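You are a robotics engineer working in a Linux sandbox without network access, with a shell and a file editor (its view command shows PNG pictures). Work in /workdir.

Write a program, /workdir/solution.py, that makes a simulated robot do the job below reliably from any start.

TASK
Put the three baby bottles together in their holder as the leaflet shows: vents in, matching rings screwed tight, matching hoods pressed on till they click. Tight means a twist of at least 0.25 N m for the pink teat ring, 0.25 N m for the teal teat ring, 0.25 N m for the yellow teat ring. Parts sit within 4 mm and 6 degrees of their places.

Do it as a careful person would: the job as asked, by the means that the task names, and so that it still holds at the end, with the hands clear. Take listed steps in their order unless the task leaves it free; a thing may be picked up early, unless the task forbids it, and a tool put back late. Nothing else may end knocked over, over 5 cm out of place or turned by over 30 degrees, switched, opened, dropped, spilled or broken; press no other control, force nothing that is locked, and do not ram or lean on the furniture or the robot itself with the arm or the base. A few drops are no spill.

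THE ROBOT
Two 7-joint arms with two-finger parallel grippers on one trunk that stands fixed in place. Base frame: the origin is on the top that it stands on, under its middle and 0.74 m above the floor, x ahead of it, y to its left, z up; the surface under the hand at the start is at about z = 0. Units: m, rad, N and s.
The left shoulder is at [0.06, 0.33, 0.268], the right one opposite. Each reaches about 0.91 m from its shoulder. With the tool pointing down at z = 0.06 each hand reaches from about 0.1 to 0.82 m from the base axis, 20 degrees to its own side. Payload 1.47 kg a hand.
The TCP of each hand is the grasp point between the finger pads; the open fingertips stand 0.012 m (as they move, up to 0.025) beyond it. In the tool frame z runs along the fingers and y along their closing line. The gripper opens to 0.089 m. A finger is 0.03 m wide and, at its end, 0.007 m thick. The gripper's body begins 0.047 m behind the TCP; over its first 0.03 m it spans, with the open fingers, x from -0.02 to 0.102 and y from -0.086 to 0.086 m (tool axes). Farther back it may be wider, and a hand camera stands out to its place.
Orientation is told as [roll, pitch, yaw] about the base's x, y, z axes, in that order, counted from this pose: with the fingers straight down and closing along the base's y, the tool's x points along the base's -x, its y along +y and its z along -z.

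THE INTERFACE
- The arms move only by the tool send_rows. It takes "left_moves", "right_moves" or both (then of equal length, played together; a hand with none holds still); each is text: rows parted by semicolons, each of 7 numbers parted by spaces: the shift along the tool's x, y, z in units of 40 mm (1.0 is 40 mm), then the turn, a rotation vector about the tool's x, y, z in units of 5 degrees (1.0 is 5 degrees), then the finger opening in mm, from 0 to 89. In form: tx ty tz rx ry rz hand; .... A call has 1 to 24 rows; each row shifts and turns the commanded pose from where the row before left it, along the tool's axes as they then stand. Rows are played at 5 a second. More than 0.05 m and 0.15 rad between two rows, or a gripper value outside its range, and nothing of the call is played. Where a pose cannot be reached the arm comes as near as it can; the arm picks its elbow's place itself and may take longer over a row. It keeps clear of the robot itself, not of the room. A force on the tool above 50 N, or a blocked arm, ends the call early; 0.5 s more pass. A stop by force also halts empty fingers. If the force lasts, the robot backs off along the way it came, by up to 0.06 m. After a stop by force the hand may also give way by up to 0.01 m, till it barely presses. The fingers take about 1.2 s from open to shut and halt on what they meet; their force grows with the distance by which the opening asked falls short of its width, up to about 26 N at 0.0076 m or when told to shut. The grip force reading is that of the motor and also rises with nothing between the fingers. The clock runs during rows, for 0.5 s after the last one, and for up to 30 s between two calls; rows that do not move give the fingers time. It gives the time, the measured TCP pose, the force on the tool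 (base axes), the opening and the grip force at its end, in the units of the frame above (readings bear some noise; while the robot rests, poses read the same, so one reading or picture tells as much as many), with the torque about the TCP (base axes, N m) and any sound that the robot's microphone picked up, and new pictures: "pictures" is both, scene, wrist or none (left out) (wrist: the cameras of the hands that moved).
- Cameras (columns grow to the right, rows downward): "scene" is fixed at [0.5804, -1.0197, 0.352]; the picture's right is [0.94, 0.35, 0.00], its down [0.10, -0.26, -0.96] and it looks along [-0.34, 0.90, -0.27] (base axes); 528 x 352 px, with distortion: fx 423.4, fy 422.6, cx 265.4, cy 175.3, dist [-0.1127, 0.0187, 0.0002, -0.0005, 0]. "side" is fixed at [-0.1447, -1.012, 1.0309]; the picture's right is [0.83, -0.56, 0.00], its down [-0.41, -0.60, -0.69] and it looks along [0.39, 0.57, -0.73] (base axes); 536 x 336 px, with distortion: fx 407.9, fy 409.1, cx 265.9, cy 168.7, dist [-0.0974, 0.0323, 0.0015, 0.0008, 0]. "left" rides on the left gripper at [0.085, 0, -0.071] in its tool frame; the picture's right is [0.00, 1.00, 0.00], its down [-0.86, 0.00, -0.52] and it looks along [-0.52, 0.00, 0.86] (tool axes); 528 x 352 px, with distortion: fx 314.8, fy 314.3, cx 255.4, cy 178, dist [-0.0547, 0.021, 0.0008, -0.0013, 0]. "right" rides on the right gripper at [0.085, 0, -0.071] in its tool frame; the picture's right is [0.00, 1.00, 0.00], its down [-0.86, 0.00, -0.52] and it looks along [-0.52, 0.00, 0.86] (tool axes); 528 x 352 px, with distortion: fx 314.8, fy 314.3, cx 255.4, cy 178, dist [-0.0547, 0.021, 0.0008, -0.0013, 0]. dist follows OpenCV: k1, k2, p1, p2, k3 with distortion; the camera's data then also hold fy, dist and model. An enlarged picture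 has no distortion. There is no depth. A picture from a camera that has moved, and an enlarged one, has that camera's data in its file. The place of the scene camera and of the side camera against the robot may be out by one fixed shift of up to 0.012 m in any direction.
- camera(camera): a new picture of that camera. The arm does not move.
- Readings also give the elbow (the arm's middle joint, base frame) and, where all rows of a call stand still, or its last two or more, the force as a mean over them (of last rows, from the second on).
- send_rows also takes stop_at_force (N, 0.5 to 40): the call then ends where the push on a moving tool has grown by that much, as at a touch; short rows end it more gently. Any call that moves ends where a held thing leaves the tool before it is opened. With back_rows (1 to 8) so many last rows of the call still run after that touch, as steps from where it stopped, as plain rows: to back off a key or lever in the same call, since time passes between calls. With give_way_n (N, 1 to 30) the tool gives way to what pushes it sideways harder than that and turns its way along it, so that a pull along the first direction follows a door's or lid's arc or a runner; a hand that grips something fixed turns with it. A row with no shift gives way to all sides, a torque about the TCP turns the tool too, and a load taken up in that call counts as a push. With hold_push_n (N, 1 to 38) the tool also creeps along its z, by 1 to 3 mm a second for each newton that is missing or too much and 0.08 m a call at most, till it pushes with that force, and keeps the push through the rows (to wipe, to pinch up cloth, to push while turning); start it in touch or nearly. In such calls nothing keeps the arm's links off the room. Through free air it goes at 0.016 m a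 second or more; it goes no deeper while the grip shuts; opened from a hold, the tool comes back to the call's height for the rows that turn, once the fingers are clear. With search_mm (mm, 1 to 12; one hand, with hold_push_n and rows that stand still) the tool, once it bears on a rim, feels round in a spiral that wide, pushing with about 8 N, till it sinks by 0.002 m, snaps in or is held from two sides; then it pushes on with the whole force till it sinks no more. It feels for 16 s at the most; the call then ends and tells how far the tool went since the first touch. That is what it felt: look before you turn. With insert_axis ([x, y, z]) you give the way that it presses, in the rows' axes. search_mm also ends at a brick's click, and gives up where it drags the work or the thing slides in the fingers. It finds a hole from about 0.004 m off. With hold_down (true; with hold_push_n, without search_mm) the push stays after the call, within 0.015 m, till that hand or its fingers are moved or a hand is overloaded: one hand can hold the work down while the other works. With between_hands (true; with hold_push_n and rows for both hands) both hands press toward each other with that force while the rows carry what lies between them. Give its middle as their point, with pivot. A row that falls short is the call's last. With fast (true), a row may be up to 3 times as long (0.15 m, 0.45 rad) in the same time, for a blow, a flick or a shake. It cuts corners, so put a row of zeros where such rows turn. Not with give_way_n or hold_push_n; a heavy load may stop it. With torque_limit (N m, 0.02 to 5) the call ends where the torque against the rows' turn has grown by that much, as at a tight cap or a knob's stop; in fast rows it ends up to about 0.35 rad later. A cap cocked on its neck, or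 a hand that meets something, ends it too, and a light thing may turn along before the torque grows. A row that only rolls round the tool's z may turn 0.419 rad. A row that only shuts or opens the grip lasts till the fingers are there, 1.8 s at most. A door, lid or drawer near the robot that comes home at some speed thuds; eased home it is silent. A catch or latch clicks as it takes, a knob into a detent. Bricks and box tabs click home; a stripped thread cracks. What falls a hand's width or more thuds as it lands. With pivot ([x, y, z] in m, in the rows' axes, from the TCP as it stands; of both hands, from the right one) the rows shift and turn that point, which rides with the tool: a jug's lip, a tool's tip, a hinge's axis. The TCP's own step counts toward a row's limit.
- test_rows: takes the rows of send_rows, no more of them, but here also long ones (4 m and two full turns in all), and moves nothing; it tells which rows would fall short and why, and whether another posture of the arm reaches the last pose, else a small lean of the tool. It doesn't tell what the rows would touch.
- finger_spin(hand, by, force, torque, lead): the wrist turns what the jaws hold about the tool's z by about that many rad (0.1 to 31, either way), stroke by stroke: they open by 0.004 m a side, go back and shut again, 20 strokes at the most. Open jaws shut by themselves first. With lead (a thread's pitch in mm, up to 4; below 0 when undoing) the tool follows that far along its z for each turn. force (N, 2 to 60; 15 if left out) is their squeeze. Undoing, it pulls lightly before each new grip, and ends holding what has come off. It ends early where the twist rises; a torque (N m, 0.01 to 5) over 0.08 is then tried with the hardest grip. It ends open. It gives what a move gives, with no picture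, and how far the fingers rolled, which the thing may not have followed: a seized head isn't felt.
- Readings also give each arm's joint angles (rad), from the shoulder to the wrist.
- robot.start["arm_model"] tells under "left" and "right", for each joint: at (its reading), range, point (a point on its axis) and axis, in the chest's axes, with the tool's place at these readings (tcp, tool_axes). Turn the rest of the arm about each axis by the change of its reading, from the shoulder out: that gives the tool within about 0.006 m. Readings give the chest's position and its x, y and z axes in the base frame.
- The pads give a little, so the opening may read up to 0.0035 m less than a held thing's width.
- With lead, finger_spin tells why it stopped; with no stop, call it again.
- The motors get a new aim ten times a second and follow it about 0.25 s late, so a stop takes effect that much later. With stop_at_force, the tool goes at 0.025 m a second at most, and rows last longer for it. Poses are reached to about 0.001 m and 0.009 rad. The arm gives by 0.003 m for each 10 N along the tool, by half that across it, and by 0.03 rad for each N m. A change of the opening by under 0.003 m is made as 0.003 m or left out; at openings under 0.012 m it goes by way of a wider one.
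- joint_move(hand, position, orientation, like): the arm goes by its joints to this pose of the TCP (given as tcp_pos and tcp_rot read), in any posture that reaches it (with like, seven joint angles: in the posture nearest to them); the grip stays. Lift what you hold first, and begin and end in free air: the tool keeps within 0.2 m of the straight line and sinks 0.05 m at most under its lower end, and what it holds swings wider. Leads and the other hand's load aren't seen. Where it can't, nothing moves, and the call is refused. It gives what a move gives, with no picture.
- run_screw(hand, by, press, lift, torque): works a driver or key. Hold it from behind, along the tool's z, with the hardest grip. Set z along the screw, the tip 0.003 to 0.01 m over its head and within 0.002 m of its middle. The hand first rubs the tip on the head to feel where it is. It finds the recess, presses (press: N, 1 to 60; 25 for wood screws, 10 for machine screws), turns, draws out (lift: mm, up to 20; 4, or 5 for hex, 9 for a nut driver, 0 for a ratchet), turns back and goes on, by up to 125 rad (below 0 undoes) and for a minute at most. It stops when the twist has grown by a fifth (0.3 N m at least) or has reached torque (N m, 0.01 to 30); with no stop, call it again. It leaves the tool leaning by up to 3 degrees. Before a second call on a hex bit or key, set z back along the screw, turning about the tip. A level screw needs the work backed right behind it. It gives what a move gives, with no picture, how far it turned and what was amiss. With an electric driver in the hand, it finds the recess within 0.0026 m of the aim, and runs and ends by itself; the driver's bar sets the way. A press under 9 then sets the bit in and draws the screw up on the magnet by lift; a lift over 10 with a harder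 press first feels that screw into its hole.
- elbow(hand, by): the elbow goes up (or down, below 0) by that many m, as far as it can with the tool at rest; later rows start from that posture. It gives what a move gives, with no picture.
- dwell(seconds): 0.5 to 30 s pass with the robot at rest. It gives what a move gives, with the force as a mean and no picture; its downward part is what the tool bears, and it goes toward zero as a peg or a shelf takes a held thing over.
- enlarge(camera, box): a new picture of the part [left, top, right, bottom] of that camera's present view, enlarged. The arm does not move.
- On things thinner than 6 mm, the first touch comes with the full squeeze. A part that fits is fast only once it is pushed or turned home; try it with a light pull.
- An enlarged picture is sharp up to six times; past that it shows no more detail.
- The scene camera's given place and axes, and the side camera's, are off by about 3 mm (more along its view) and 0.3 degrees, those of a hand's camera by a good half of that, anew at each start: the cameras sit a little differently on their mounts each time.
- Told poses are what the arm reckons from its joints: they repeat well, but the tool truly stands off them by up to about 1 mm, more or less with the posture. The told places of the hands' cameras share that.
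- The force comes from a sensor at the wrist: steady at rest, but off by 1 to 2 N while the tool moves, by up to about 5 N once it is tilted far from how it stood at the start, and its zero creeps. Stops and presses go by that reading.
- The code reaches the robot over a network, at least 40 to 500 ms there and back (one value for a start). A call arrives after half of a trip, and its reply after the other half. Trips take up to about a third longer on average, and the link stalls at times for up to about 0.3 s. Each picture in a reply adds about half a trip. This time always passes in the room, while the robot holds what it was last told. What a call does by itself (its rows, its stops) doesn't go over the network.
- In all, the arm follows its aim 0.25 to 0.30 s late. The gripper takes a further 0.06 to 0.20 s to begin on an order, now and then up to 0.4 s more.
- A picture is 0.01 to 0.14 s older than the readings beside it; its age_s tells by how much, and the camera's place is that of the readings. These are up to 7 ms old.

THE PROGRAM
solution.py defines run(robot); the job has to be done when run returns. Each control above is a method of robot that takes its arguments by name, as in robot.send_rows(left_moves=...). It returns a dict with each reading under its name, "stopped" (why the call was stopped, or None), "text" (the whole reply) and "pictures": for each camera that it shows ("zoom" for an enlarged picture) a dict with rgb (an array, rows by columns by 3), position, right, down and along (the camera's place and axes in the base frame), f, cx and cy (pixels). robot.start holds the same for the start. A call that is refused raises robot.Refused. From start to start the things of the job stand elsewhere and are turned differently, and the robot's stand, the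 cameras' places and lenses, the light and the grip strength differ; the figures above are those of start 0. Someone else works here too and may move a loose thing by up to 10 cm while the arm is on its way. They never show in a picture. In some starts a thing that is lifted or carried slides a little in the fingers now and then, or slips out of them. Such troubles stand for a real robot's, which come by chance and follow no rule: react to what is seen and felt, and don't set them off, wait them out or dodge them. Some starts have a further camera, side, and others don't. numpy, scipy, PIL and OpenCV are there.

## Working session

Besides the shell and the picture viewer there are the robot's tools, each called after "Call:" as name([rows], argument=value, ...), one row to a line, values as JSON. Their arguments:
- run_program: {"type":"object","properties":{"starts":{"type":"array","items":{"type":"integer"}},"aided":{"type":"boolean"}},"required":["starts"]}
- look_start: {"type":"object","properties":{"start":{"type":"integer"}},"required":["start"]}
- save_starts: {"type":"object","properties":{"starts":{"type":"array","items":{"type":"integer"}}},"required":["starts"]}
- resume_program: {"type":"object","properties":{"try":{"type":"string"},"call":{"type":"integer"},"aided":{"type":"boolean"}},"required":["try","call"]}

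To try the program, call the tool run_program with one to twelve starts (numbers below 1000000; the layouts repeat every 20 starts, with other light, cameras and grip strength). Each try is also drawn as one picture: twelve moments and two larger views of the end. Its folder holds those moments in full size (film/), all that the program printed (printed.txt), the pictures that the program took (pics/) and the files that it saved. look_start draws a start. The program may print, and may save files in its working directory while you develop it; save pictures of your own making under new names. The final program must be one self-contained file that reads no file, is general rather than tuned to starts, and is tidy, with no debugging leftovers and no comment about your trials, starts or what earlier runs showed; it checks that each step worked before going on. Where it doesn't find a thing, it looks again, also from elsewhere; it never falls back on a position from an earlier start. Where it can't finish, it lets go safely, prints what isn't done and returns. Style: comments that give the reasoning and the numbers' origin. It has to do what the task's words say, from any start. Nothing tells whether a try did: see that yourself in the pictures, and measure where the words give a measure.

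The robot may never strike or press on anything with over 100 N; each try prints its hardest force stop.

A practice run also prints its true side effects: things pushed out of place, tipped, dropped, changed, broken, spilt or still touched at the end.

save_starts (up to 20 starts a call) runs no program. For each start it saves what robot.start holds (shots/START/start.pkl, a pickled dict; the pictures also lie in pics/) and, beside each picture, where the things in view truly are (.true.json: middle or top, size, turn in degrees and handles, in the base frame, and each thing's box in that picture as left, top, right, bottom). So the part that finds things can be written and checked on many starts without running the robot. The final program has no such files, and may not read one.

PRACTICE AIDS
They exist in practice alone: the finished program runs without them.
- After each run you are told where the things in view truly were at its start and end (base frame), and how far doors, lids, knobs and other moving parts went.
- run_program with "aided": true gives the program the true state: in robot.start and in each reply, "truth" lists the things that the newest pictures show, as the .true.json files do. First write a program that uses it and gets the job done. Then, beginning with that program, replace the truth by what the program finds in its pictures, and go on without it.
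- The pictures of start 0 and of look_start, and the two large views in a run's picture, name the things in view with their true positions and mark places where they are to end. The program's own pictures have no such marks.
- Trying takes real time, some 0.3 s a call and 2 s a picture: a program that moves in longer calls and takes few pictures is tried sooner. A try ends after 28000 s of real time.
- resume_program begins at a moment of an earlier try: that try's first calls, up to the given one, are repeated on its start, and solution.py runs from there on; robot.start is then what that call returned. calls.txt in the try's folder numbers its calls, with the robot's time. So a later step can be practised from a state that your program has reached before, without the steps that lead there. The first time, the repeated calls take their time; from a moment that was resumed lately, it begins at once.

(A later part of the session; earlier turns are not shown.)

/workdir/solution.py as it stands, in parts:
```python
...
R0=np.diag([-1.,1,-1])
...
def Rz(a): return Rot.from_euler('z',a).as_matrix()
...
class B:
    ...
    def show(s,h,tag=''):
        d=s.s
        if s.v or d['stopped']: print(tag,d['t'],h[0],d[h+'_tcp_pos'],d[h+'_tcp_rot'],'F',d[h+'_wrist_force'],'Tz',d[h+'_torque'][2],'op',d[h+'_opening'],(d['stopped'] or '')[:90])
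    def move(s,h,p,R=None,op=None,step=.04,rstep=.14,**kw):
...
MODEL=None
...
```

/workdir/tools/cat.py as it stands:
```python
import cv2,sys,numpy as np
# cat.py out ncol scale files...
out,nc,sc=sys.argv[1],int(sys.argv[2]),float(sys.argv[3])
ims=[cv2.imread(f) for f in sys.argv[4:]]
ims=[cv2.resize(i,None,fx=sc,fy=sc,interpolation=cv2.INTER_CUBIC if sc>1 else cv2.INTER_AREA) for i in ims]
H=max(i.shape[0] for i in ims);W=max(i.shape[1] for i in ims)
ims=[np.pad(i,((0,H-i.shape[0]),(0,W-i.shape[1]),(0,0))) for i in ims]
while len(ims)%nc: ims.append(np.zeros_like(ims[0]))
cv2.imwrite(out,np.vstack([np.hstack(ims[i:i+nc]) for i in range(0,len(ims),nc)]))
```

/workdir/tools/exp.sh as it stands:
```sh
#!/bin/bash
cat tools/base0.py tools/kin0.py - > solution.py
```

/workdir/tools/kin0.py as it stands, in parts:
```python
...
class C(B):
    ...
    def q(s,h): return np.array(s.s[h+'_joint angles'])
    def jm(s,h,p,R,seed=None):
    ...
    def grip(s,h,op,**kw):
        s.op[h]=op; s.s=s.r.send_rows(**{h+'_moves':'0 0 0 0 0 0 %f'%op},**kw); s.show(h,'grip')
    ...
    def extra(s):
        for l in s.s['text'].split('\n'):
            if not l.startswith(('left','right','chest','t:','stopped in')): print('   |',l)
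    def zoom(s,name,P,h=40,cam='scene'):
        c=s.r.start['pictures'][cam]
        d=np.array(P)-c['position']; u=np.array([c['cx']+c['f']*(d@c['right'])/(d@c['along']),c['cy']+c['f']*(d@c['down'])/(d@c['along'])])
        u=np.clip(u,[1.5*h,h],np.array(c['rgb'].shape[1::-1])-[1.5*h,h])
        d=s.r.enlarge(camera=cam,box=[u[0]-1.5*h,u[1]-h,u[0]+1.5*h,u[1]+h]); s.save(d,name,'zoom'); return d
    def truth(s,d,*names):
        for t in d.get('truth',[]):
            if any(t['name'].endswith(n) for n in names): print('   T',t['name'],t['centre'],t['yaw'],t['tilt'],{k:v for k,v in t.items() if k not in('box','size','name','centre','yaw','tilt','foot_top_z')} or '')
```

```bash
cd /workdir; cd runs/007_start0; head -n 32 printed.txt | cut -c1-170; python3 ../../tools/cat.py ../../out/c.png 4 .8 a?.png
```

```text
move 19.9 r [0.3161, -0.2525, 0.1032] [0.0, 0.002, 1.613] F [-0.4, -0.2, 0.6] Tz 0.01 op 0.0557 stopped in row 2 (right hand): the force on the tool changed by as much as
grip 28.3 r [0.5143, -0.1107, 0.0328] [0.0, 0.508, 1.62] F [0.1, -0.4, 0.5] Tz 0.0 op 0.0413 
move 30.1 r [0.5145, -0.1111, 0.2329] [-0.003, 0.503, 1.611] F [0.0, -0.4, -0.2] Tz 0.0 op 0.0413 
jm 34.3 r [0.3158, -0.2435, 0.2639] [0.0, -0.869, -1.574] F [0.3, -0.6, -0.2] Tz -0.03 op 0.0413 
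   T vent tube [0.555, 0.246, 0.013] -32.0 79 
   T vent tube [0.43, -0.093, 0.013] 143.0 79 
   T yellow bottle [0.316, -0.253, 0.067] 66.0 0 
   T vent tube [0.312, -0.252, 0.206] -4.0 5 
move 35.6 r [0.3162, -0.2439, 0.1687] [0.009, -0.876, -1.574] F [-0.1, -0.2, -0.4] Tz 0.02 op 0.0413 
move 37.1 r [0.3166, -0.2439, 0.1531] [-0.003, -0.878, -1.564] F [-0.4, 0.2, 1.8] Tz 0.03 op 0.0413 stopped in row 1 (right hand): the force on the tool changed by as muc
   T vent tube [0.555, 0.246, 0.013] -32.0 79 
   T vent tube [0.43, -0.093, 0.013] 143.0 79 
   T yellow bottle [0.316, -0.253, 0.067] 65.0 0 
   T vent tube [0.312, -0.253, 0.095] -4.0 5 
grip 38.4 r [0.3166, -0.244, 0.153] [-0.003, -0.878, -1.564] F [-0.2, -0.4, -0.1] Tz 0.03 op 0.0595 
move 39.6 r [0.3155, -0.2444, 0.2634] [0.002, -0.867, -1.574] F [0.0, -0.3, -0.2] Tz 0.0 op 0.0595 
   T vent tube [0.555, 0.246, 0.013] -32.0 79 
   T vent tube [0.43, -0.093, 0.013] 143.0 79 
   T yellow bottle [0.316, -0.253, 0.067] 65.0 0 
   T vent tube [0.315, -0.253, 0.084] -4.0 0 
move 51.1 r [0.3159, -0.2532, 0.1386] [0.004, -0.005, -1.007] F [-0.4, -0.3, 0.7] Tz 0.0 op 0.0563 stopped in row 2 (right hand): the force on the tool changed by as much
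   T yellow bottle [0.316, -0.253, 0.067] 65.0 0 
   T teal teat ring [0.316, -0.253, 0.144] 154.0 0 
[ 0.314 -0.614 -0.019  2.857 -0.019  0.895 -1.826]
turn 52.6 r [0.3181, -0.2523, 0.1383] [0.005, -0.004, -1.524] F [-0.6, 0.3, 10.9] Tz 0.07 op 0.0563 
   T yellow bottle [0.317, -0.252, 0.067] 61.0 0 
   T teal teat ring [0.318, -0.252, 0.143] 124.0 0 
turn 54.0 r [0.318, -0.2526, 0.1383] [0.003, 0.0, -2.048] F [-1.7, -0.7, 11.9] Tz 0.07 op 0.0563 
   T yellow bottle [0.317, -0.252, 0.067] 60.0 0 
   T teal teat ring [0.318, -0.253, 0.143] 94.0 0 
turn 55.6 r [0.3181, -0.2524, 0.1382] [0.005, 0.005, -2.573] F [-0.8, -0.3, 11.8] Tz 0.1 op 0.0563 
   T yellow bottle [0.317, -0.252, 0.067] 60.0 0 
```

View /workdir/out/c.png

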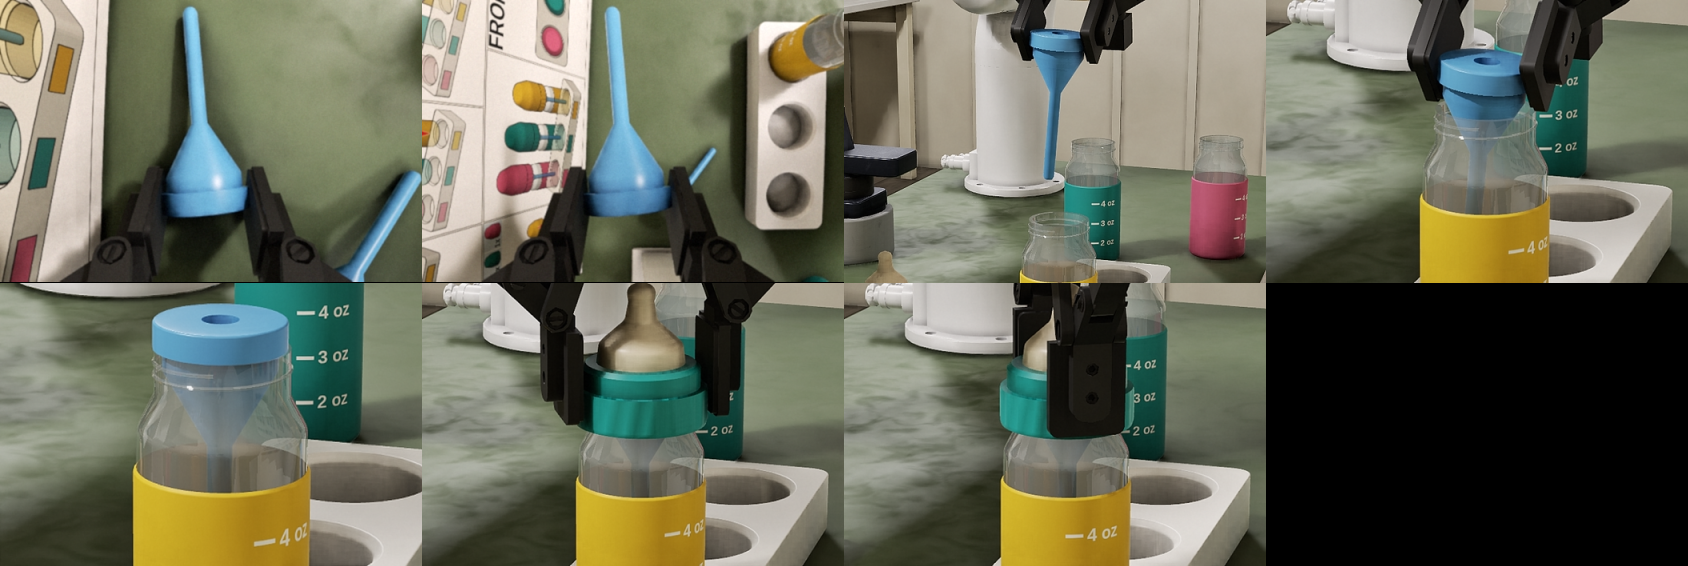

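```bash
cd /workdir
sed -n 15,26p runs/007_start0/calls.txt
python3 -c "
import pickle; print('MODEL=',pickle.load(open('shots/0/start.pkl','rb'))['arm_model'])" >> tools/kin0.py
tools/exp.sh <<'E'
def run(robot):
    b=C(robot,MODEL); print(robot.start.keys())
    H=np.array([.313,-.167]); a=np.radians(-88); u=np.array([np.cos(a),np.sin(a)])
    W=H+u*.086
    b.jm('right',[.1,-.72,.3],Rz(0)@R0)
    b.op['left']=75
    R=Rz(1.)@R0
    b.jm('left',[.25,-.1,.25],R)
    b.move('left',[.133,-.169,.2],R); b.move('left',[.133,-.169,.025],R); b.grip('left',0); b.move('left',[.133,-.169,.22],R)
    b.move('left',[.25,-.1,.25],R)
    R=Rz(-1.8)@R0
    b.jm('left',[*W,.22],R); b.move('left',[*W,.165],R); b.v=1
    b.move('left',[*W,.12],R,stop_at_force=4); b.extra()
    b.truth(b.zoom('a5',[*W,.12],30),'yellow bottle','yellow teat ring')
    print(b.q('left'))
    for i in range(11):
        b.s=robot.send_rows(left_moves=';'.join(['0 0 0 0 0 %f 0'%(1.5)]*4),hold_push_n=12); b.show('left','turn'); b.extra()
        b.truth(robot.camera(camera='scene'),'yellow bottle','yellow teat ring')
        if abs(b.q('left')[6])>2.6: break
    print(b.q('left'))
    b.truth(b.zoom('a7',[*W,.12],30),'yellow bottle','yellow teat ring')
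E
sed -i "s/c=s.r.start\['pictures'\]\[cam\]/c=SCENE/" tools/kin0.py solution.py; python3 - <<'E'
import pickle
c=pickle.load(open('/workdir/shots/0/start.pkl','rb'))['pictures']['scene']
t="SCENE={"+",".join("'%s':np.array(%s)"%(k,c[k].tolist()) for k in('position','right','down','along'))+",'f':%f,'cx':%f,'cy':%f,'rgb':np.zeros((352,528,3))}\n"%(c['f'],c['cx'],c['cy'])
for f in('/workdir/tools/kin0.py','/workdir/solution.py'): open(f,'a').write(t)
E
sed -i "s/R=Rz(-1.8)@R0/R=Rz(-2.2)@R0/" solution.py
```

```text
15 30.1 s send_rows
16 34.3 s joint_move
17 34.4 s enlarge
18 35.6 s send_rows
19 37.1 s send_rows
20 37.2 s enlarge
21 38.4 s send_rows
22 39.6 s send_rows
23 39.7 s enlarge
24 41.6 s joint_move
25 43.2 s send_rows
26 45.1 s send_rows
```

Call:
resume_program(try="007_start0", call=22, aided=true)

```text
start 0: the program ran to its end; ended at 75 s after 32 calls; force stops 0; side effects: vent is still touched; picture: runs/008_start0/film.png
truly, at the start (base frame, m): bottle holder middle [0.313, -0.167, 0.016], turned -88.0 degrees; pink bottle middle [0.358, 0.124, 0.059], turned 72.0 degrees; vent tube middle [0.555, 0.246, 0.013], turned -32.0 degrees; teal bottle middle [0.243, 0.066, 0.059], turned 41.0 degrees; vent tube middle [0.43, -0.093, 0.013], turned 143.0 degrees; yellow bottle middle [0.165, -0.072, 0.059], turned 65.0 degrees; vent tube middle [0.517, -0.163, 0.013], turned -169.0 degrees; pink teat ring middle [0.076, -0.432, 0.031], turned -81.0 degrees; pink bottle hood middle [0.411, -0.531, 0.026], turned 150.0 degrees; teal teat ring middle [0.446, -0.421, 0.031], turned 90.0 degrees; teal bottle hood middle [0.169, -0.407, 0.026], turned -88.0 degrees; yellow teat ring middle [0.133, -0.169, 0.031], turned -109.0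 degrees; yellow bottle hood middle [0.25, -0.503, 0.026], turned 56.0 degrees; vent stand middle [0.457, 0.115, 0.052], turned -88.0 degrees; leaflet middle [0.666, -0.167, 0.133], turned -90.0 degrees
truly, at the end (base frame, m): bottle holder middle [0.313, -0.167, 0.016], turned -88.0 degrees; pink bottle middle [0.358, 0.124, 0.059], turned 72.0 degrees; vent tube middle [0.555, 0.246, 0.013], turned -32.0 degrees; teal bottle middle [0.243, 0.066, 0.059], turned 41.0 degrees; vent tube middle [0.43, -0.093, 0.013], turned 143.0 degrees; yellow bottle middle [0.318, -0.251, 0.068], turned 42.0 degrees; vent tube middle [0.319, -0.25, 0.084], turned -95.0 degrees; pink teat ring middle [0.076, -0.432, 0.031], turned -81.0 degrees; pink bottle hood middle [0.411, -0.531, 0.026], turned 150.0 degrees; teal teat ring middle [0.446, -0.421, 0.031], turned 90.0 degrees; teal bottle hood middle [0.169, -0.407, 0.026], turned -88.0 degrees; yellow teat ring middle [0.133, -0.169, 0.031], turned -109.0 degrees; yellow bottle hood middle [0.25, -0.503, 0.026], turned 56.0 degrees; leaflet middle [0.666, -0.167, 0.133], turned -90.0 degrees; vent stand middle [0.457, 0.115, 0.052], turned -88.0 degrees
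-0.2527, 0.159] [0.002, -0.002, -2.199] F [-0.2, 0.3, 0.7] Tz 0.0 op 0.0 stopped in row 1 (left hand): the force on the tool changed by as much as was asked; the c
   T yellow bottle [0.316, -0.253, 0.067] 65.0 0 
   T yellow teat ring [0.133, -0.169, 0.031] -109.0 0 
[ 1.166  0.632 -0.014  1.356  0.01   1.152  2.093]
turn 61.4 l [0.317, -0.2544, 0.1589] [0.012, 0.002, -2.725] F [-0.5, 2.2, 12.2] Tz 0.05 op 0.0 
   T yellow bottle [0.318, -0.254, 0.067] 62.0 0 
   T yellow teat ring [0.133, -0.169, 0.031] -109.0 0 
turn 62.9 l [0.3163, -0.256, 0.1589] [0.012, 0.0, 3.035] F [-1.6, -1.8, 11.4] Tz 0.04 op 0.0 
   T yellow bottle [0.317, -0.253, 0.067] 58.0 0 
   T yellow teat ring [0.133, -0.169, 0.031] -109.0 0 
turn 64.3 l [0.3137, -0.2568, 0.1594] [0.012, 0.012, 2.508] F [-3.1, -2.4, 12.5] Tz 0.07 op 0.0 
   T yellow bottle [0.317, -0.251, 0.067] 54.0 1 
   T yellow teat ring [0.133, -0.169, 0.031] -109.0 0 
turn 65.8 l [0.3136, -0.2571, 0.1599] [0.005, 0.016, 1.986] F [-3.5, -1.4, 13.1] Tz 0.08 op 0.0 
   T yellow bottle [0.318, -0.251, 0.068] 53.0 2 
   T yellow teat ring [0.133, -0.169, 0.031] -109.0 0 
turn 67.5 l [0.3134, -0.2569, 0.1597] [-0.004, 0.01, 1.463] F [-3.0, -2.1, 11.3] Tz 0.03 op 0.0 
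   T yellow bottle [0.318, -0.252, 0.067] 51.0 1 
   T yellow teat ring [0.133, -0.169, 0.031] -109.0 0 
turn 69.0 l [0.3141, -0.2558, 0.1591] [-0.009, 0.009, 0.941] F [-2.8, -0.5, 12.2] Tz 0.08 op 0.0 
   T yellow bottle [0.317, -0.252, 0.067] 48.0 1 
   T yellow teat ring [0.133, -0.169, 0.031] -109.0 0 
turn 70.5 l [0.3145, -0.2558, 0.1591] [-0.016, 0.0, 0.417] F [-2.2, -0.4, 12.5] Tz 0.11 op 0.0 
   T yellow bottle [0.317, -0.252, 0.067] 45.0 0 
   T yellow teat ring [0.133, -0.169, 0.031] -109.0 0 
turn 72.0 l [0.3144, -0.2572, 0.1589] [-0.016, 0.002, -0.111] F [-3.1, -2.9, 12.0] Tz 0.11 op 0.0 
   T yellow bottle [0.317, -0.251, 0.067] 44.0 1 
   T yellow teat ring [0.133, -0.169, 0.031] -109.0 0 
turn 73.4 l [0.3132, -0.2568, 0.1594] [-0.017, -0.007, -0.628] F [-3.7, -2.3, 12.2] Tz 0.08 op 0.0 
   T yellow bottle [0.317, -0.251, 0.067] 43.0 1 
   T yellow teat ring [0.133, -0.169, 0.031] -109.0 0 
turn 74.9 l [0.3137, -0.2572, 0.1599] [-0.009, -0.012, -1.155] F [-2.5, -3.1, 13.1] Tz 0.09 op 0.0 
   T yellow bottle [0.318, -0.251, 0.068] 42.0 2 
   T yellow teat ring [0.133, -0.169, 0.031] -109.0 0 
[ 0.59   0.827  0.892  1.319 -0.635  1.272 -2.805]
   T yellow bottle [0.318, -0.251, 0.068] 42.0 2 
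   T yellow teat ring [0.133, -0.169, 0.031] -109.0 0
```

```bash
cd /workdir; head -n 8 runs/008_start0/printed.txt | cut -c1-330
```

```text
dict_keys(['stopped', 'text', 't', 'left_tcp_pos', 'left_tcp_rot', 'left_wrist_force', 'left_torque', 'left_opening', 'left_grasp_force', 'left_joint angles', 'left_elbow', 'right_tcp_pos', 'right_tcp_rot', 'right_wrist_force', 'right_torque', 'right_opening', 'right_grasp_force', 'right_joint angles', 'right_elbow', "right join
move 59.9 l [0.3164, -0.2527, 0.159] [0.002, -0.002, -2.199] F [-0.2, 0.3, 0.7] Tz 0.0 op 0.0 stopped in row 1 (left hand): the force on the tool changed by as much as was asked; the c
   T yellow bottle [0.316, -0.253, 0.067] 65.0 0 
   T yellow teat ring [0.133, -0.169, 0.031] -109.0 0 
[ 1.166  0.632 -0.014  1.356  0.01   1.152  2.093]
turn 61.4 l [0.317, -0.2544, 0.1589] [0.012, 0.002, -2.725] F [-0.5, 2.2, 12.2] Tz 0.05 op 0.0 
   T yellow bottle [0.318, -0.254, 0.067] 62.0 0 
   T yellow teat ring [0.133, -0.169, 0.031] -109.0 0 
```

```bash
cd /workdir
tools/exp.sh <<'E'
def run(robot):
    b=C(robot,MODEL)
    W=np.array([.313,-.167])
    b.op['right']=80
    R=Rz(np.radians(-88))@R0
    b.jm('right',[.243,.066,.24],R)
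    b.move('right',[.243,.066,.095],R); b.grip('right',0); b.move('right',[.243,.066,.26],R)
    b.jm('right',[*W,.26],R); b.move('right',[*W,.135],R); b.move('right',[*W,.09],R,stop_at_force=4); b.grip('right',72); b.move('right',[*W,.25],R)
    R=Rz(-2.)@R0
    b.jm('right',[.446,-.421,.2],R); b.move('right',[.446,-.421,.025],R); b.grip('right',0); b.move('right',[.446,-.421,.22],R)
    R=Rz(-.3)@R0
    b.jm('right',[*W,.22],R); b.move('right',[*W,.165],R); b.v=1
    b.move('right',[*W,.12],R,stop_at_force=4); b.extra()
    b.truth(b.zoom('a5',[*W,.12],30),'teal bottle','teal teat ring')
    print(b.q('right'))
    for i in range(8):
        b.s=robot.send_rows(right_moves=';'.join(['0 0 0 0 0 %f 0'%(2)]*4),hold_push_n=12) if 0 else robot.send_rows(right_moves=';'.join(['0 0 0 0 0 1.6 0']*5),hold_push_n=12); b.show('right','turn'); b.extra()
        b.truth(robot.camera(camera='scene'),'teal bottle','teal teat ring')
        if abs(b.q('right')[6])>2.6: break
    print(b.q('right'))
    b.truth(b.zoom('a7',[*W,.12],30),'teal bottle','teal teat ring')
E
```

```text
(no output)
```

Call:
resume_program(try="007_start0", call=22, aided=true)

```text
start 0: the program ran to its end; ended at 79 s after 34 calls; force stops 0; side effects: colic teal ring is still touched; picture: runs/009_start0/film.png
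truly, at the start (base frame, m): bottle holder middle [0.313, -0.167, 0.016], turned -88.0 degrees; pink bottle middle [0.358, 0.124, 0.059], turned 72.0 degrees; vent tube middle [0.555, 0.246, 0.013], turned -32.0 degrees; teal bottle middle [0.243, 0.066, 0.059], turned 41.0 degrees; vent tube middle [0.43, -0.093, 0.013], turned 143.0 degrees; yellow bottle middle [0.165, -0.072, 0.059], turned 65.0 degrees; vent tube middle [0.517, -0.163, 0.013], turned -169.0 degrees; pink teat ring middle [0.076, -0.432, 0.031], turned -81.0 degrees; pink bottle hood middle [0.411, -0.531, 0.026], turned 150.0 degrees; teal teat ring middle [0.446, -0.421, 0.031], turned 90.0 degrees; teal bottle hood middle [0.169, -0.407, 0.026], turned -88.0 degrees; yellow teat ring middle [0.133, -0.169, 0.031], turned -109.0 degrees; yellow bottle hood middle [0.25, -0.503, 0.026], turned 56.0 degrees; vent stand middle [0.457, 0.115, 0.052], turned -88.0 degrees; leaflet middle [0.666, -0.167, 0.133], turned -90.0 degrees
truly, at the end (base frame, m): bottle holder middle [0.313, -0.167, 0.016], turned -88.0 degrees; pink bottle middle [0.358, 0.124, 0.059], turned 72.0 degrees; vent tube middle [0.555, 0.246, 0.013], turned -32.0 degrees; teal bottle middle [0.314, -0.166, 0.067], turned 38.0 degrees; vent tube middle [0.43, -0.093, 0.013], turned 143.0 degrees; yellow bottle middle [0.316, -0.253, 0.067], turned 65.0 degrees; vent tube middle [0.315, -0.253, 0.084], turned -5.0 degrees; pink teat ring middle [0.076, -0.432, 0.031], turned -81.0 degrees; pink bottle hood middle [0.411, -0.531, 0.026], turned 150.0 degrees; teal teat ring middle [0.315, -0.166, 0.146], turned -132.0 degrees; teal bottle hood middle [0.169, -0.407, 0.026], turned -88.0 degrees; yellow teat ring middle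 [0.133, -0.169, 0.031], turned -109.0 degrees; yellow bottle hood middle [0.25, -0.503, 0.026], turned 56.0 degrees; vent stand middle [0.457, 0.115, 0.052], turned -88.0 degrees; leaflet middle [0.666, -0.167, 0.133], turned -90.0 degrees
move 51.8 r [0.3129, -0.1666, 0.1028] [0.0, 0.0, -1.532] F [-0.2, -0.1, 0.4] Tz 0.01 op 0.0557 stopped in row 2 (right hand): the force on the tool changed by as much as was asked; the 
move 65.5 r [0.3134, -0.1667, 0.1506] [0.0, -0.002, -0.295] F [0.3, -0.5, -0.1] Tz 0.01 op 0.057 stopped in row 1 (right hand): the force on the tool changed by as much as was asked; the 
   T teal bottle [0.313, -0.166, 0.067] 42.0 0 
   T teal teat ring [0.316, -0.167, 0.156] -172.0 4 
[ 0.592 -0.485 -0.017  2.733 -0.012  0.892 -2.264]
turn 67.2 r [0.3144, -0.166, 0.1438] [0.0, -0.002, -0.998] F [-3.2, -1.6, 11.0] Tz 0.04 op 0.057 
   T teal bottle [0.314, -0.166, 0.067] 40.0 1 
   T teal teat ring [0.315, -0.167, 0.149] 148.0 1 
turn 68.8 r [0.3144, -0.1656, 0.1433] [0.0, 0.003, -1.696] F [-3.4, 0.7, 10.6] Tz 0.05 op 0.057 
   T teal bottle [0.314, -0.166, 0.067] 39.0 0 
   T teal teat ring [0.314, -0.167, 0.149] 108.0 0 
turn 70.5 r [0.3151, -0.1657, 0.1427] [-0.002, 0.007, -2.39] F [-2.8, -0.4, 11.7] Tz 0.04 op 0.057 
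   T teal bottle [0.314, -0.166, 0.067] 39.0 0 
   T teal teat ring [0.315, -0.166, 0.148] 68.0 1 
turn 72.2 r [0.3147, -0.1659, 0.142] [0.0, 0.007, -3.091] F [-2.3, -1.1, 10.9] Tz 0.05 op 0.057 
   T teal bottle [0.314, -0.166, 0.067] 39.0 0 
   T teal teat ring [0.314, -0.166, 0.148] 28.0 0 
turn 73.9 r [0.3146, -0.1662, 0.1414] [0.0, 0.005, 2.492] F [-2.9, -2.6, 11.6] Tz 0.04 op 0.057 
   T teal bottle [0.314, -0.166, 0.067] 39.0 0 
   T teal teat ring [0.314, -0.166, 0.147] -12.0 0 
turn 75.5 r [0.3141, -0.1665, 0.141] [0.0, 0.0, 1.796] F [-1.6, -2.6, 9.9] Tz 0.05 op 0.057 
   T teal bottle [0.314, -0.166, 0.067] 38.0 0 
   T teal teat ring [0.314, -0.166, 0.147] -52.0 0 
turn 77.2 r [0.3144, -0.1661, 0.1408] [0.002, 0.003, 1.103] F [-4.7, -2.6, 13.0] Tz 0.04 op 0.057 
   T teal bottle [0.314, -0.166, 0.067] 38.0 1 
   T teal teat ring [0.315, -0.165, 0.147] -92.0 1 
turn 78.9 r [0.314, -0.166, 0.1403] [-0.002, -0.007, 0.403] F [-3.8, -2.2, 12.0] Tz 0.04 op 0.057 
   T teal bottle [0.314, -0.166, 0.067] 38.0 1 
   T teal teat ring [0.315, -0.166, 0.146] -132.0 1 
[-0.396 -0.771  0.956  2.705  0.709  1.065  2.747]
   T teal bottle [0.314, -0.166, 0.067] 38.0 1 
   T teal teat ring [0.315, -0.166, 0.146] -132.0 1
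```

```bash
cd /workdir
cat > src/10_geometry.py <<'E'
import numpy as np
import cv2
from scipy.spatial.transform import Rotation

# ----------------------------------------------------------------------------- geometry

UP = np.array([0.0, 0.0, 1.0])
TOOL_DOWN = np.diag([-1.0, 1.0, -1.0])  # the tool's axes at roll = pitch = yaw = 0
HANDS = ("left", "right")


def other(hand):
    return "right" if hand == "left" else "left"


def norm(v):
    return np.linalg.norm(v, axis=-1)


def unit(v):
    v = np.asarray(v, float)
    return v / np.maximum(norm(v), 1e-12)[..., None]


def turn(vector):
    """Rotation matrix of a rotation vector."""
    return Rotation.from_rotvec(vector).as_matrix()


def turn_between(Ra, Rb):
    """Rotation vector, in Ra's own axes, that takes Ra to Rb."""
    return Rotation.from_matrix(np.swapaxes(Ra, -1, -2) @ Rb).as_rotvec()


def heading(angle):
    """Level unit vector."""
    angle = np.asarray(angle, float)
    return np.stack([np.cos(angle), np.sin(angle), np.zeros_like(angle)], -1)


def angle_between(a, b):
    return np.arccos(np.clip(np.sum(unit(a) * unit(b), -1), -1, 1))


def wrap(angle):
    return (angle + np.pi) % (2 * np.pi) - np.pi


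def frame_about(axis):
    """Axes whose z is the given one and whose y is level."""
    z = unit(axis)
    y = np.cross(UP, z)
    y = unit(y) if norm(y) > 1e-6 else np.array([0.0, 1.0, 0.0])
    return np.column_stack([np.cross(y, z), y, z])


def axes_from_xz(x, z):
    return np.stack([x, np.cross(z, x), z], -1)


def box_distance(points, centre, axes, half):
    d = np.abs((points - centre) @ axes) - half
    return norm(np.maximum(d, 0)) + np.minimum(d.max(-1), 0)


E
cat > src/20_arms.py <<'E'
# ----------------------------------------------------------------------------- the robot's body

# The right arm as spheres (link, x, y, z, radius), from its foot and with all joints at zero,
# laid over pictures of it. The left arm is its mirror image.
ARM_SPHERES = np.array([
    (0, 0, 0, -0.022, 0.068), (0, 0, 0, 0.04, 0.054), (0, 0, 0, 0.08, 0.054), (0, 0, 0, 0.12, 0.054),
    (0, 0, 0, 0.16, 0.054), (0, -0.085, 0, 0.035, 0.035),
    (1, 0, 0, 0.21, 0.054), (1, 0, 0, 0.268, 0.056), (1, 0, 0.035, 0.268, 0.056),
    (2, 0, 0.085, 0.268, 0.055), (2, 0, 0.085, 0.32, 0.05), (2, 0, 0.075, 0.37, 0.052),
    (2, 0, 0.03, 0.385, 0.054), (2, 0, 0, 0.40, 0.056), (2, 0, 0, 0.455, 0.052),
    (3, 0.015, 0, 0.51, 0.054), (3, 0.0525, 0, 0.561, 0.054), (3, 0.0525, -0.03, 0.561, 0.052),
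    (4, 0.0525, -0.085, 0.561, 0.048), (4, 0.02, -0.075, 0.60, 0.046), (4, -0.02, -0.035, 0.63, 0.05),
    (4, -0.025, 0, 0.675, 0.047), (4, -0.025, 0, 0.725, 0.044),
    (5, -0.025, 0, 0.775, 0.043), (5, -0.025, -0.035, 0.815, 0.042), (5, -0.025, -0.06, 0.86, 0.038),
    (5, -0.025, -0.058, 0.9035, 0.043),
    (6, -0.025, 0, 0.9035, 0.045), (6, -0.06, 0, 0.9035, 0.043), (6, -0.101, 0, 0.905, 0.047),
    (6, -0.101, 0, 0.945, 0.043), (7, -0.101, 0, 0.985, 0.044)])

CAMERA_AT = np.array([0.085, 0.0, -0.071])  # the hand camera in the tool frame, as specified
CAMERA_AXES = np.column_stack([(0, 1, 0), unit((-0.86, 0, -0.52)), unit((-0.52, 0, 0.86))])
FULLY_OPEN = 0.089


def finger_reach(opening):
    """How far the fingertips stand beyond the TCP. They swing on 55 mm links, which gives the
    specified 12 mm when open and 25 mm at the most."""
    return np.sqrt(0.055 ** 2 - (opening / 2 - 0.009) ** 2) - 0.030


def hand_spheres(opening):
    """The gripper as spheres (x, y, z, radius) in the tool frame, and which of them are the pads."""
    tip, pad = finger_reach(opening), opening / 2
    # The knuckle's corner lies 50 mm from its hinge, 0.45 rad outside the link to the finger.
    link = np.arctan2(pad - 0.009, tip + 0.030) + 0.45
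    hinge, boss = np.array([0.035, -0.091]), np.array([pad + 0.026, tip - 0.061])
    corner = hinge + 0.050 * np.array([np.sin(link), np.cos(link)])
    pads, rest = [], []
    for side in (-1, 1):
        for x in (-0.0122, -0.004, 0.004, 0.0122):
            pads.append((x, side * (pad + 0.0035), tip - 0.0035, 0.004))
        for back in (0.011, 0.02, 0.029, 0.037):
            pads += [(x, side * (pad + 0.006), tip - back, 0.006) for x in (-0.0105, 0, 0.0105)]
        for x in (-0.008, 0.008):
            rest += [(x, side * (pad + 0.011), tip - 0.046, 0.009), (x, side * boss[0], boss[1], 0.009),
                     (x, side * (pad / 2 + 0.0155), tip / 2 - 0.061, 0.008)]
        for y, z in (corner, (corner + boss) / 2, (corner + hinge) / 2):
            rest.append((0, side * y, z, 0.009))
    rest += [(x, y, -0.060, 0.015) for x in (-0.012, 0.012) for y in (-0.037, -0.013, 0.013, 0.037)]
    rest += [(0, y, -0.085, 0.031) for y in (-0.024, 0, 0.024)]
    rest += [(0, y, -0.118, 0.037) for y in (-0.02, 0.02)] + [(0, 0, -0.150, 0.044)]
    rest += [(-0.043, 0, z, 0.021) for z in (-0.099, -0.119)]  # the box on the gripper's back
    rest += [(0.092, 0, -0.083, 0.021), (0.072, 0, -0.103, 0.010), (0.058, 0, -0.116, 0.010),
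             (0.044, 0, -0.128, 0.010)]  # the camera and its bracket
    return np.array(pads + rest), np.arange(len(pads) + len(rest)) < len(pads)


class Arm:
    """Kinematics of one arm, for many postures at once."""

    def __init__(self, model, chest):
        self.limits = np.array(model["range"], float)
        self._set_joints(np.array(model["point"]) + chest, unit(model["axis"]))
        self.tcp = np.array(model["tcp"]) + chest
        self.tool = Rotation.from_matrix(np.array(model["tool_axes"]).T).as_matrix()
        # The model is given at the start's posture: carry it back to all joints at zero.
        self.tcp, self.tool, points, axes = (a[0] for a in self._chain(-np.array([model["at"]])))
        self._set_joints(points, axes)
        self.foot = self.points[0] * [1, 1, 0]
        self.side = np.sign(self.foot[1])  # +1 for the left arm
        self.link = ARM_SPHERES[:, 0].astype(int)
        self.centres = self.foot + ARM_SPHERES[:, 1:4] * [1, -self.side, 1]
        self.radii = ARM_SPHERES[:, 4]

    def _set_joints(self, points, axes):
        self.points, self.axes = points, axes
        self.cross = np.array([np.cross(np.eye(3), a) for a in axes])

    def _links(self, q):
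        """Each link's turn and shift from the zero posture."""
        R, t = [np.tile(np.eye(3), (len(q), 1, 1))], [np.zeros((len(q), 3))]
        sin, cos = np.sin(q)[..., None, None], np.cos(q)[..., None, None]
        for j, K in enumerate(self.cross):
            joint = R[j] @ self.points[j] + t[j]
            R.append(R[j] @ (np.eye(3) + sin[:, j] * K + (1 - cos[:, j]) * (K @ K)))
            t.append(joint - R[-1] @ self.points[j])
        return np.stack(R, 1), np.stack(t, 1)

    def _chain(self, q):
        R, t = self._links(q)
        points = np.einsum("njab,jb->nja", R[:, :7], self.points) + t[:, :7]
        axes = np.einsum("njab,jb->nja", R[:, :7], self.axes)
        return R[:, 7] @ self.tcp + t[:, 7], R[:, 7] @ self.tool, points, axes

    def pose(self, q):
        p, R = self._chain(np.atleast_2d(q))[:2]
        return (p, R) if np.ndim(q) == 2 else (p[0], R[0])

    def spheres(self, q, on_tool):
        """Centres of the arm's spheres, then of those that ride on the tool, and all radii."""
        R, t = self._links(np.atleast_2d(q))
        arm = np.einsum("nsab,sb->nsa", R[:, self.link], self.centres) + t[:, self.link]
        at_zero = self.tcp + on_tool[:, :3] @ self.tool.T
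        hand = at_zero @ np.swapaxes(R[:, 7], 1, 2) + t[:, 7, None]
        return np.concatenate([arm, hand], 1), np.concatenate([self.radii, on_tool[:, 3]])

    def follow(self, p, R, q, steps=6, swivel=1.0):
        """Least joint motion from postures q to poses (p, R), which is how the arm follows rows.
        A small swivel keeps joint 3, and with it the elbow's lean. Also tells which got there."""
        q, weight = np.array(q, float), np.array([1, 1, swivel, 1, 1, 1, 1.0])
        for step in range(steps + 1):
            at, axes_now, points, axes = self._chain(q)
            miss = Rotation.from_matrix(R @ np.swapaxes(axes_now, 1, 2)).as_rotvec()
            miss = np.hstack([p - at, 0.3 * miss])  # 0.3 m makes turns comparable to shifts
            if step == steps or norm(miss).max() < 2e-5:
                return q, norm(miss) < 5e-4
            J = np.concatenate([np.cross(axes, at[:, None] - points), 0.3 * axes], 2) * weight[:, None]
            gain = np.linalg.solve(np.swapaxes(J, 1, 2) @ J + 2e-5 * np.eye(6), miss[..., None])
            dq = (J @ gain)[..., 0] * weight
            q += dq * np.minimum(1, 0.5 / np.maximum(np.abs(dq).max(1), 1e-9))[:, None]

    def solve(self, p, R, swivels=(0.0,), flips=(1,)):
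        """Elbow-up postures for the poses (p, R): (postures, index of each one's pose)."""
        index = np.tile(np.arange(len(p)), len(swivels) * len(flips))
        swivel = np.repeat(swivels, len(p) * len(flips))
        flip = np.tile(np.repeat(flips, len(p)), len(swivels))
        p, R = p[index], R[index]
        # First guess: a two-link arm reaches the wrist, and the wrist turns as a ball joint.
        upper, fore = self.points[3] - self.points[1], self.points[5] - self.points[3]
        a, b, lean_a, lean_b = norm(upper), norm(fore), np.arctan2(*upper[::2]), np.arctan2(*fore[::2])
        offset = self.tool.T @ (self.points[5] - self.tcp)
        sense = self.axes[0, 2]
        q = np.zeros((len(p), 7))
        q[:, 2] = swivel
        beside = np.zeros((len(p), 3))
        for _ in range(3):
            wrist = p + R[:, :, 2] * offset[2] + beside - self.points[1]
            far = np.clip(norm(wrist), abs(a - b) + 0.02, a + b - 0.002)
            q[:, 1] = (np.arctan2(norm(wrist[:, :2]), wrist[:, 2]) - lean_a
                       - np.arccos((a * a + far * far - b * b) / (2 * a * far)))
            q[:, 3] = np.pi - np.arccos((a * a + b * b - far * far) / (2 * a * b)) + lean_a - lean_b
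            q[:, 0], q[:, 4:] = 0, 0
            reached = self._chain(q)[2][:, 5] - self.points[1]
            q[:, 0] = sense * (np.arctan2(wrist[:, 1], wrist[:, 0]) - np.arctan2(reached[:, 1], reached[:, 0]))
            M = np.swapaxes(self._links(q)[0][:, 4], 1, 2) @ R @ self.tool.T
            q[:, 4] = sense * np.arctan2(flip * M[:, 1, 2], flip * M[:, 0, 2])
            q[:, 5] = flip * np.arccos(np.clip(M[:, 2, 2], -1, 1))
            q[:, 6] = sense * np.arctan2(flip * M[:, 2, 1], -flip * M[:, 2, 0])
            points = self._chain(q)[2]
            beside = points[:, 5] - points[:, 6]
            beside -= R[:, :, 2] * np.sum(beside * R[:, :, 2], 1)[:, None]
        q, good = self.follow(p, R, q, steps=14, swivel=0.2)
        q[:, ::2] = wrap(q[:, ::2])
        good &= self.room(q) > 0
        return q[good], index[good]

    def room(self, q):
        """How far the joints stay from their limits, less a reserve: at a limit the arm would
        swing its elbow instead. The reserve is largest for the rolling joints, which drift most."""
        reserve = np.array([0.15, 0.12, 0.15, 0.05, 0.2, 0.12, 0.25])
        return (np.minimum(q - self.limits[:, 0], self.limits[:, 1] - q) - reserve).min(-1)


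E
cat > /tmp/t1.py <<'E'
exec(open('/workdir/src/10_geometry.py').read()+open('/workdir/src/20_arms.py').read())
import pickle,time
s=pickle.load(open('/workdir/shots/3/start.pkl','rb'))
for h in HANDS:
    A=Arm(s['arm_model'][h],np.array(s['chest position']))
    print(A.pose(np.array(s[h+'_joint angles']))[0],s[h+'_tcp_pos'])
    rng=np.random.default_rng(0)
    q=rng.uniform([-1.5,-1,-.01,1,-2.7,.3,-2.7],[1.5,1,.01,2.9,2.7,2,2.7],(500,7))
    p,R=A.pose(q); t=time.time(); Q,i=A.solve(p,R); print(len(Q),time.time()-t,(np.abs(Q-q[i]).max(1)<.1).mean())
    t=time.time(); Q,i=A.solve(p,R,swivels=(0,.8,-.8),flips=(1,-1)); print(len(Q),time.time()-t,len(set(i)))
A=Arm(pickle.load(open('/workdir/shots/0/start.pkl','rb'))['arm_model']['right'],np.array([0,0,.268]))
q=np.array([[0.592,-0.485,-0.017,2.733,-0.012,0.892,-2.264]]); p,R=A.pose(q)
for k in range(40):
    R=R@turn([0,0,np.radians(8)]); q,ok=A.follow(p-[0,0,.01],R,q)
print(q.round(3),'sim: [-0.396 -0.771  0.956  2.705  0.709  1.065  2.747]')
E
python3 /tmp/t1.py
```

```text
[0.46241793 0.00898819 0.25004633] [0.4629, 0.0094, 0.2504]
485 0.01377725601196289 0.9484536082474226
1923 0.18756341934204102 499
[ 0.40461124 -0.42757453  0.33610317] [0.4049, -0.4274, 0.3359]
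485 0.013233423233032227 0.9484536082474226
1923 0.17039275169372559 499
[[-0.447 -0.82   0.995  2.696  0.753  1.109  2.705]] sim: [-0.396 -0.771  0.956  2.705  0.709  1.065  2.747]
```

```bash
cd /workdir; cat > /tmp/prof.py <<'E'
exec(open('/workdir/src/10_geometry.py').read())
import pickle
def load(f): return pickle.load(open('/workdir/runs/'+f+'.pkl','rb'))
def pr(p,X):
    d=X-p['position']; z=d@p['along']; return np.stack([p['cx']+p['f']*(d@p['right'])/z,p['cy']+p['f']*(d@p['down'])/z],-1)
def measure(f,base,pix_axis,pts):
    "pts: pixels on the silhouette/tangent points -> (z, r) in the vertical plane through the axis, facing the camera"
    p=load(f); base=np.array(base); n=unit((base-p['position'])*[1,1,0]); side=np.cross(n,UP)
    for u,v in pts:
        d=p['along']+p['right']*(u-p['cx'])/p['f']+p['down']*(v-p['cy'])/p['f']
        X=p['position']+d*((base-p['position'])@n)/(d@n)-base; print('   z %.1f r %.1f'%(X[2]*1e3,X@side*1e3))
HOOD=[(0,.029),(.0235,.029),(.047,.019),(.051,.015)]
RING=[(0,.0285),(.015,.0285),(.015,.026),(.022,.026),(.0235,.024),(.0235,.0195),(.032,.0195),(.043,.007),(.057,.006),(.061,.003)]
BOT=[(0,.026),(.003,.028),(.08,.028),(.093,.0275),(.104,.0215),(.118,.0215)]
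VENT=[(0,.004),(.058,.004),(.09,.019),(.095,.019),(.095,.021),(.103,.021)]
def ov(f,prof,base,axis,shift,crop,sc):
    p=load(f); im=cv2.resize(p['rgb'][:,:,::-1],None,fx=sc,fy=sc,interpolation=cv2.INTER_CUBIC); F=frame_about(axis)
    for z,r in prof:
        a=np.linspace(0,6.283,41); X=np.array(base)+np.c_[r*np.cos(a),r*np.sin(a),0*a+z]@F.T
        for u in (pr(p,X)+shift+.5)*sc-.5: cv2.circle(im,tuple(np.int32(u.round())),1,(0,0,0),-1)
    x,y=int(crop[0]*sc),int(crop[1]*sc); o=im[y:y+700,x:x+480]; return np.pad(o,((0,700-o.shape[0]),(0,480-o.shape[1]),(0,0)))
exec(open('/tmp/prof2.py').read())
cv2.imwrite('/workdir/out/c.png',np.hstack(ims))
E
cat > /tmp/prof2.py <<'E'
ims=[ov('002_start0/z1',HOOD,[.411,-.531,0],UP,[0,0],(60,90),2.4),ov('002_start0/z1',RING,[.446,-.421,0],UP,[0,0],(255,0),2.6),ov('002_start0/z4',BOT,[.243,.066,0],UP,[0,0],(335,10),2.6),ov('007_start0/a4',[(z+.032,r) for z,r in VENT]+[(z+.008,r) for z,r in BOT],[.316,-.253,0],UP,[0,0],(155,0),2)]
E
python3 /tmp/prof.py
```

```text
(no output)
```

View /workdir/out/c.png

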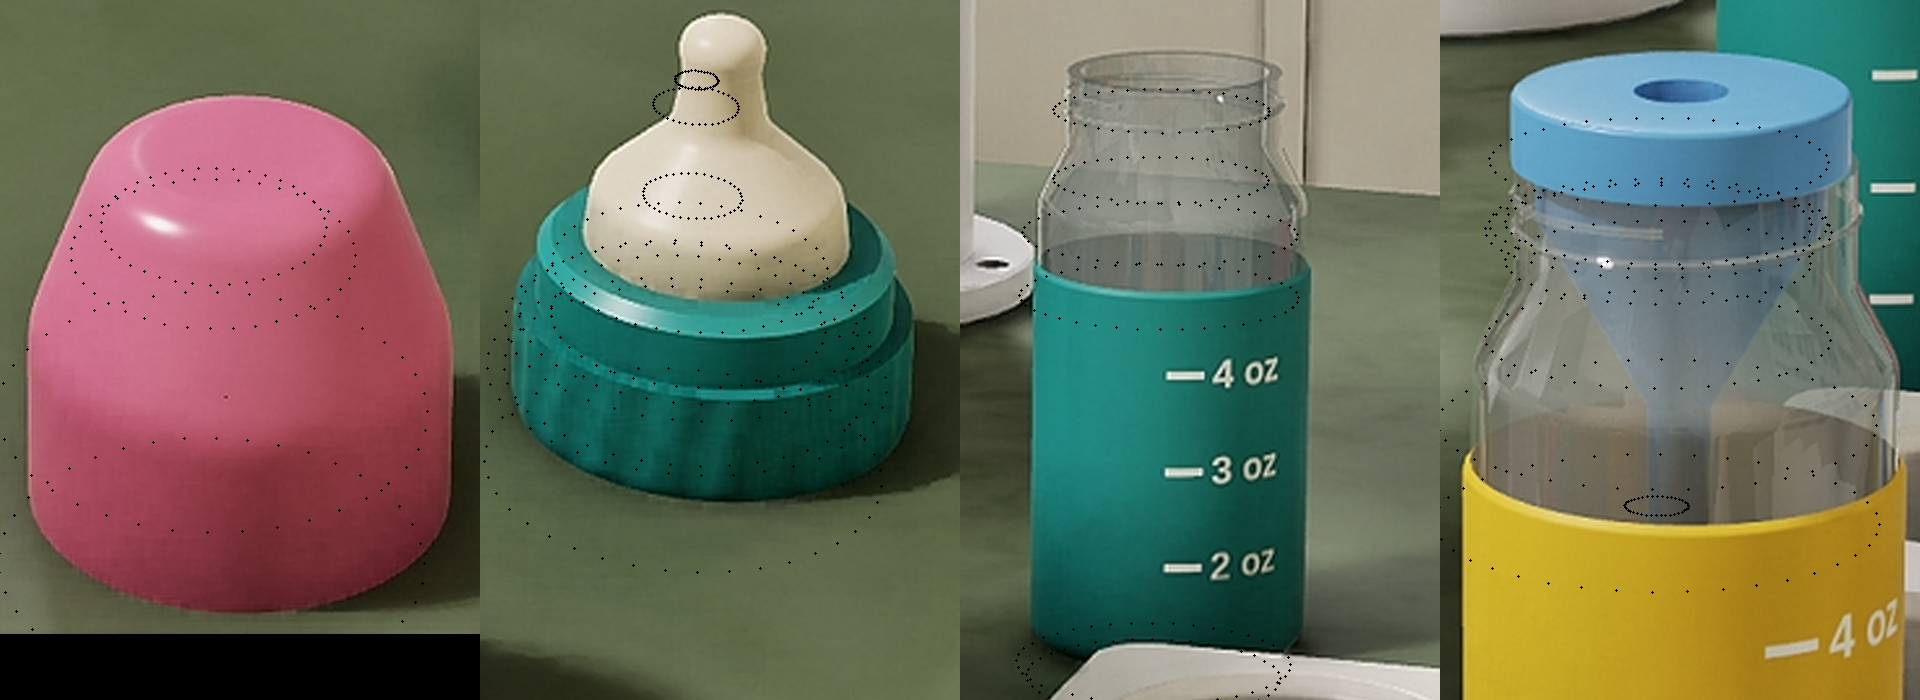

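```bash
cd /workdir; cat > /tmp/prof2.py <<'E'
HOOD=[(0,.029),(.024,.029),(.047,.02),(.051,.016)]
RING=[(0,.0285),(.0145,.0285),(.0155,.026),(.022,.026),(.0245,.0235),(.0245,.0185),(.032,.0185),(.043,.007),(.057,.006),(.061,.003)]
BOT=[(0,.026),(.003,.028),(.08,.028),(.093,.027),(.106,.0215),(.118,.0215)]
VENT=[(0,.004),(.06,.004),(.09,.019),(.094,.019),(.094,.021),(.103,.021)]
ims=[ov('002_start0/z1',HOOD,[.411,-.531,0],UP,[10.5,-31],(60,90),2.4),ov('002_start0/z1',RING,[.446,-.421,0],UP,[9.5,-27.5],(255,0),2.6),ov('002_start0/z4',BOT,[.243,.066,0],UP,[5.5,-14.5],(335,10),2.6),ov('007_start0/a4',[(z+.032,r) for z,r in VENT]+[(z+.008,r) for z,r in BOT[:3]],[.316,-.253,0],UP,[11,-33.5],(155,0),2)]
E
python3 /tmp/prof.py
```

```text
(no output)
```

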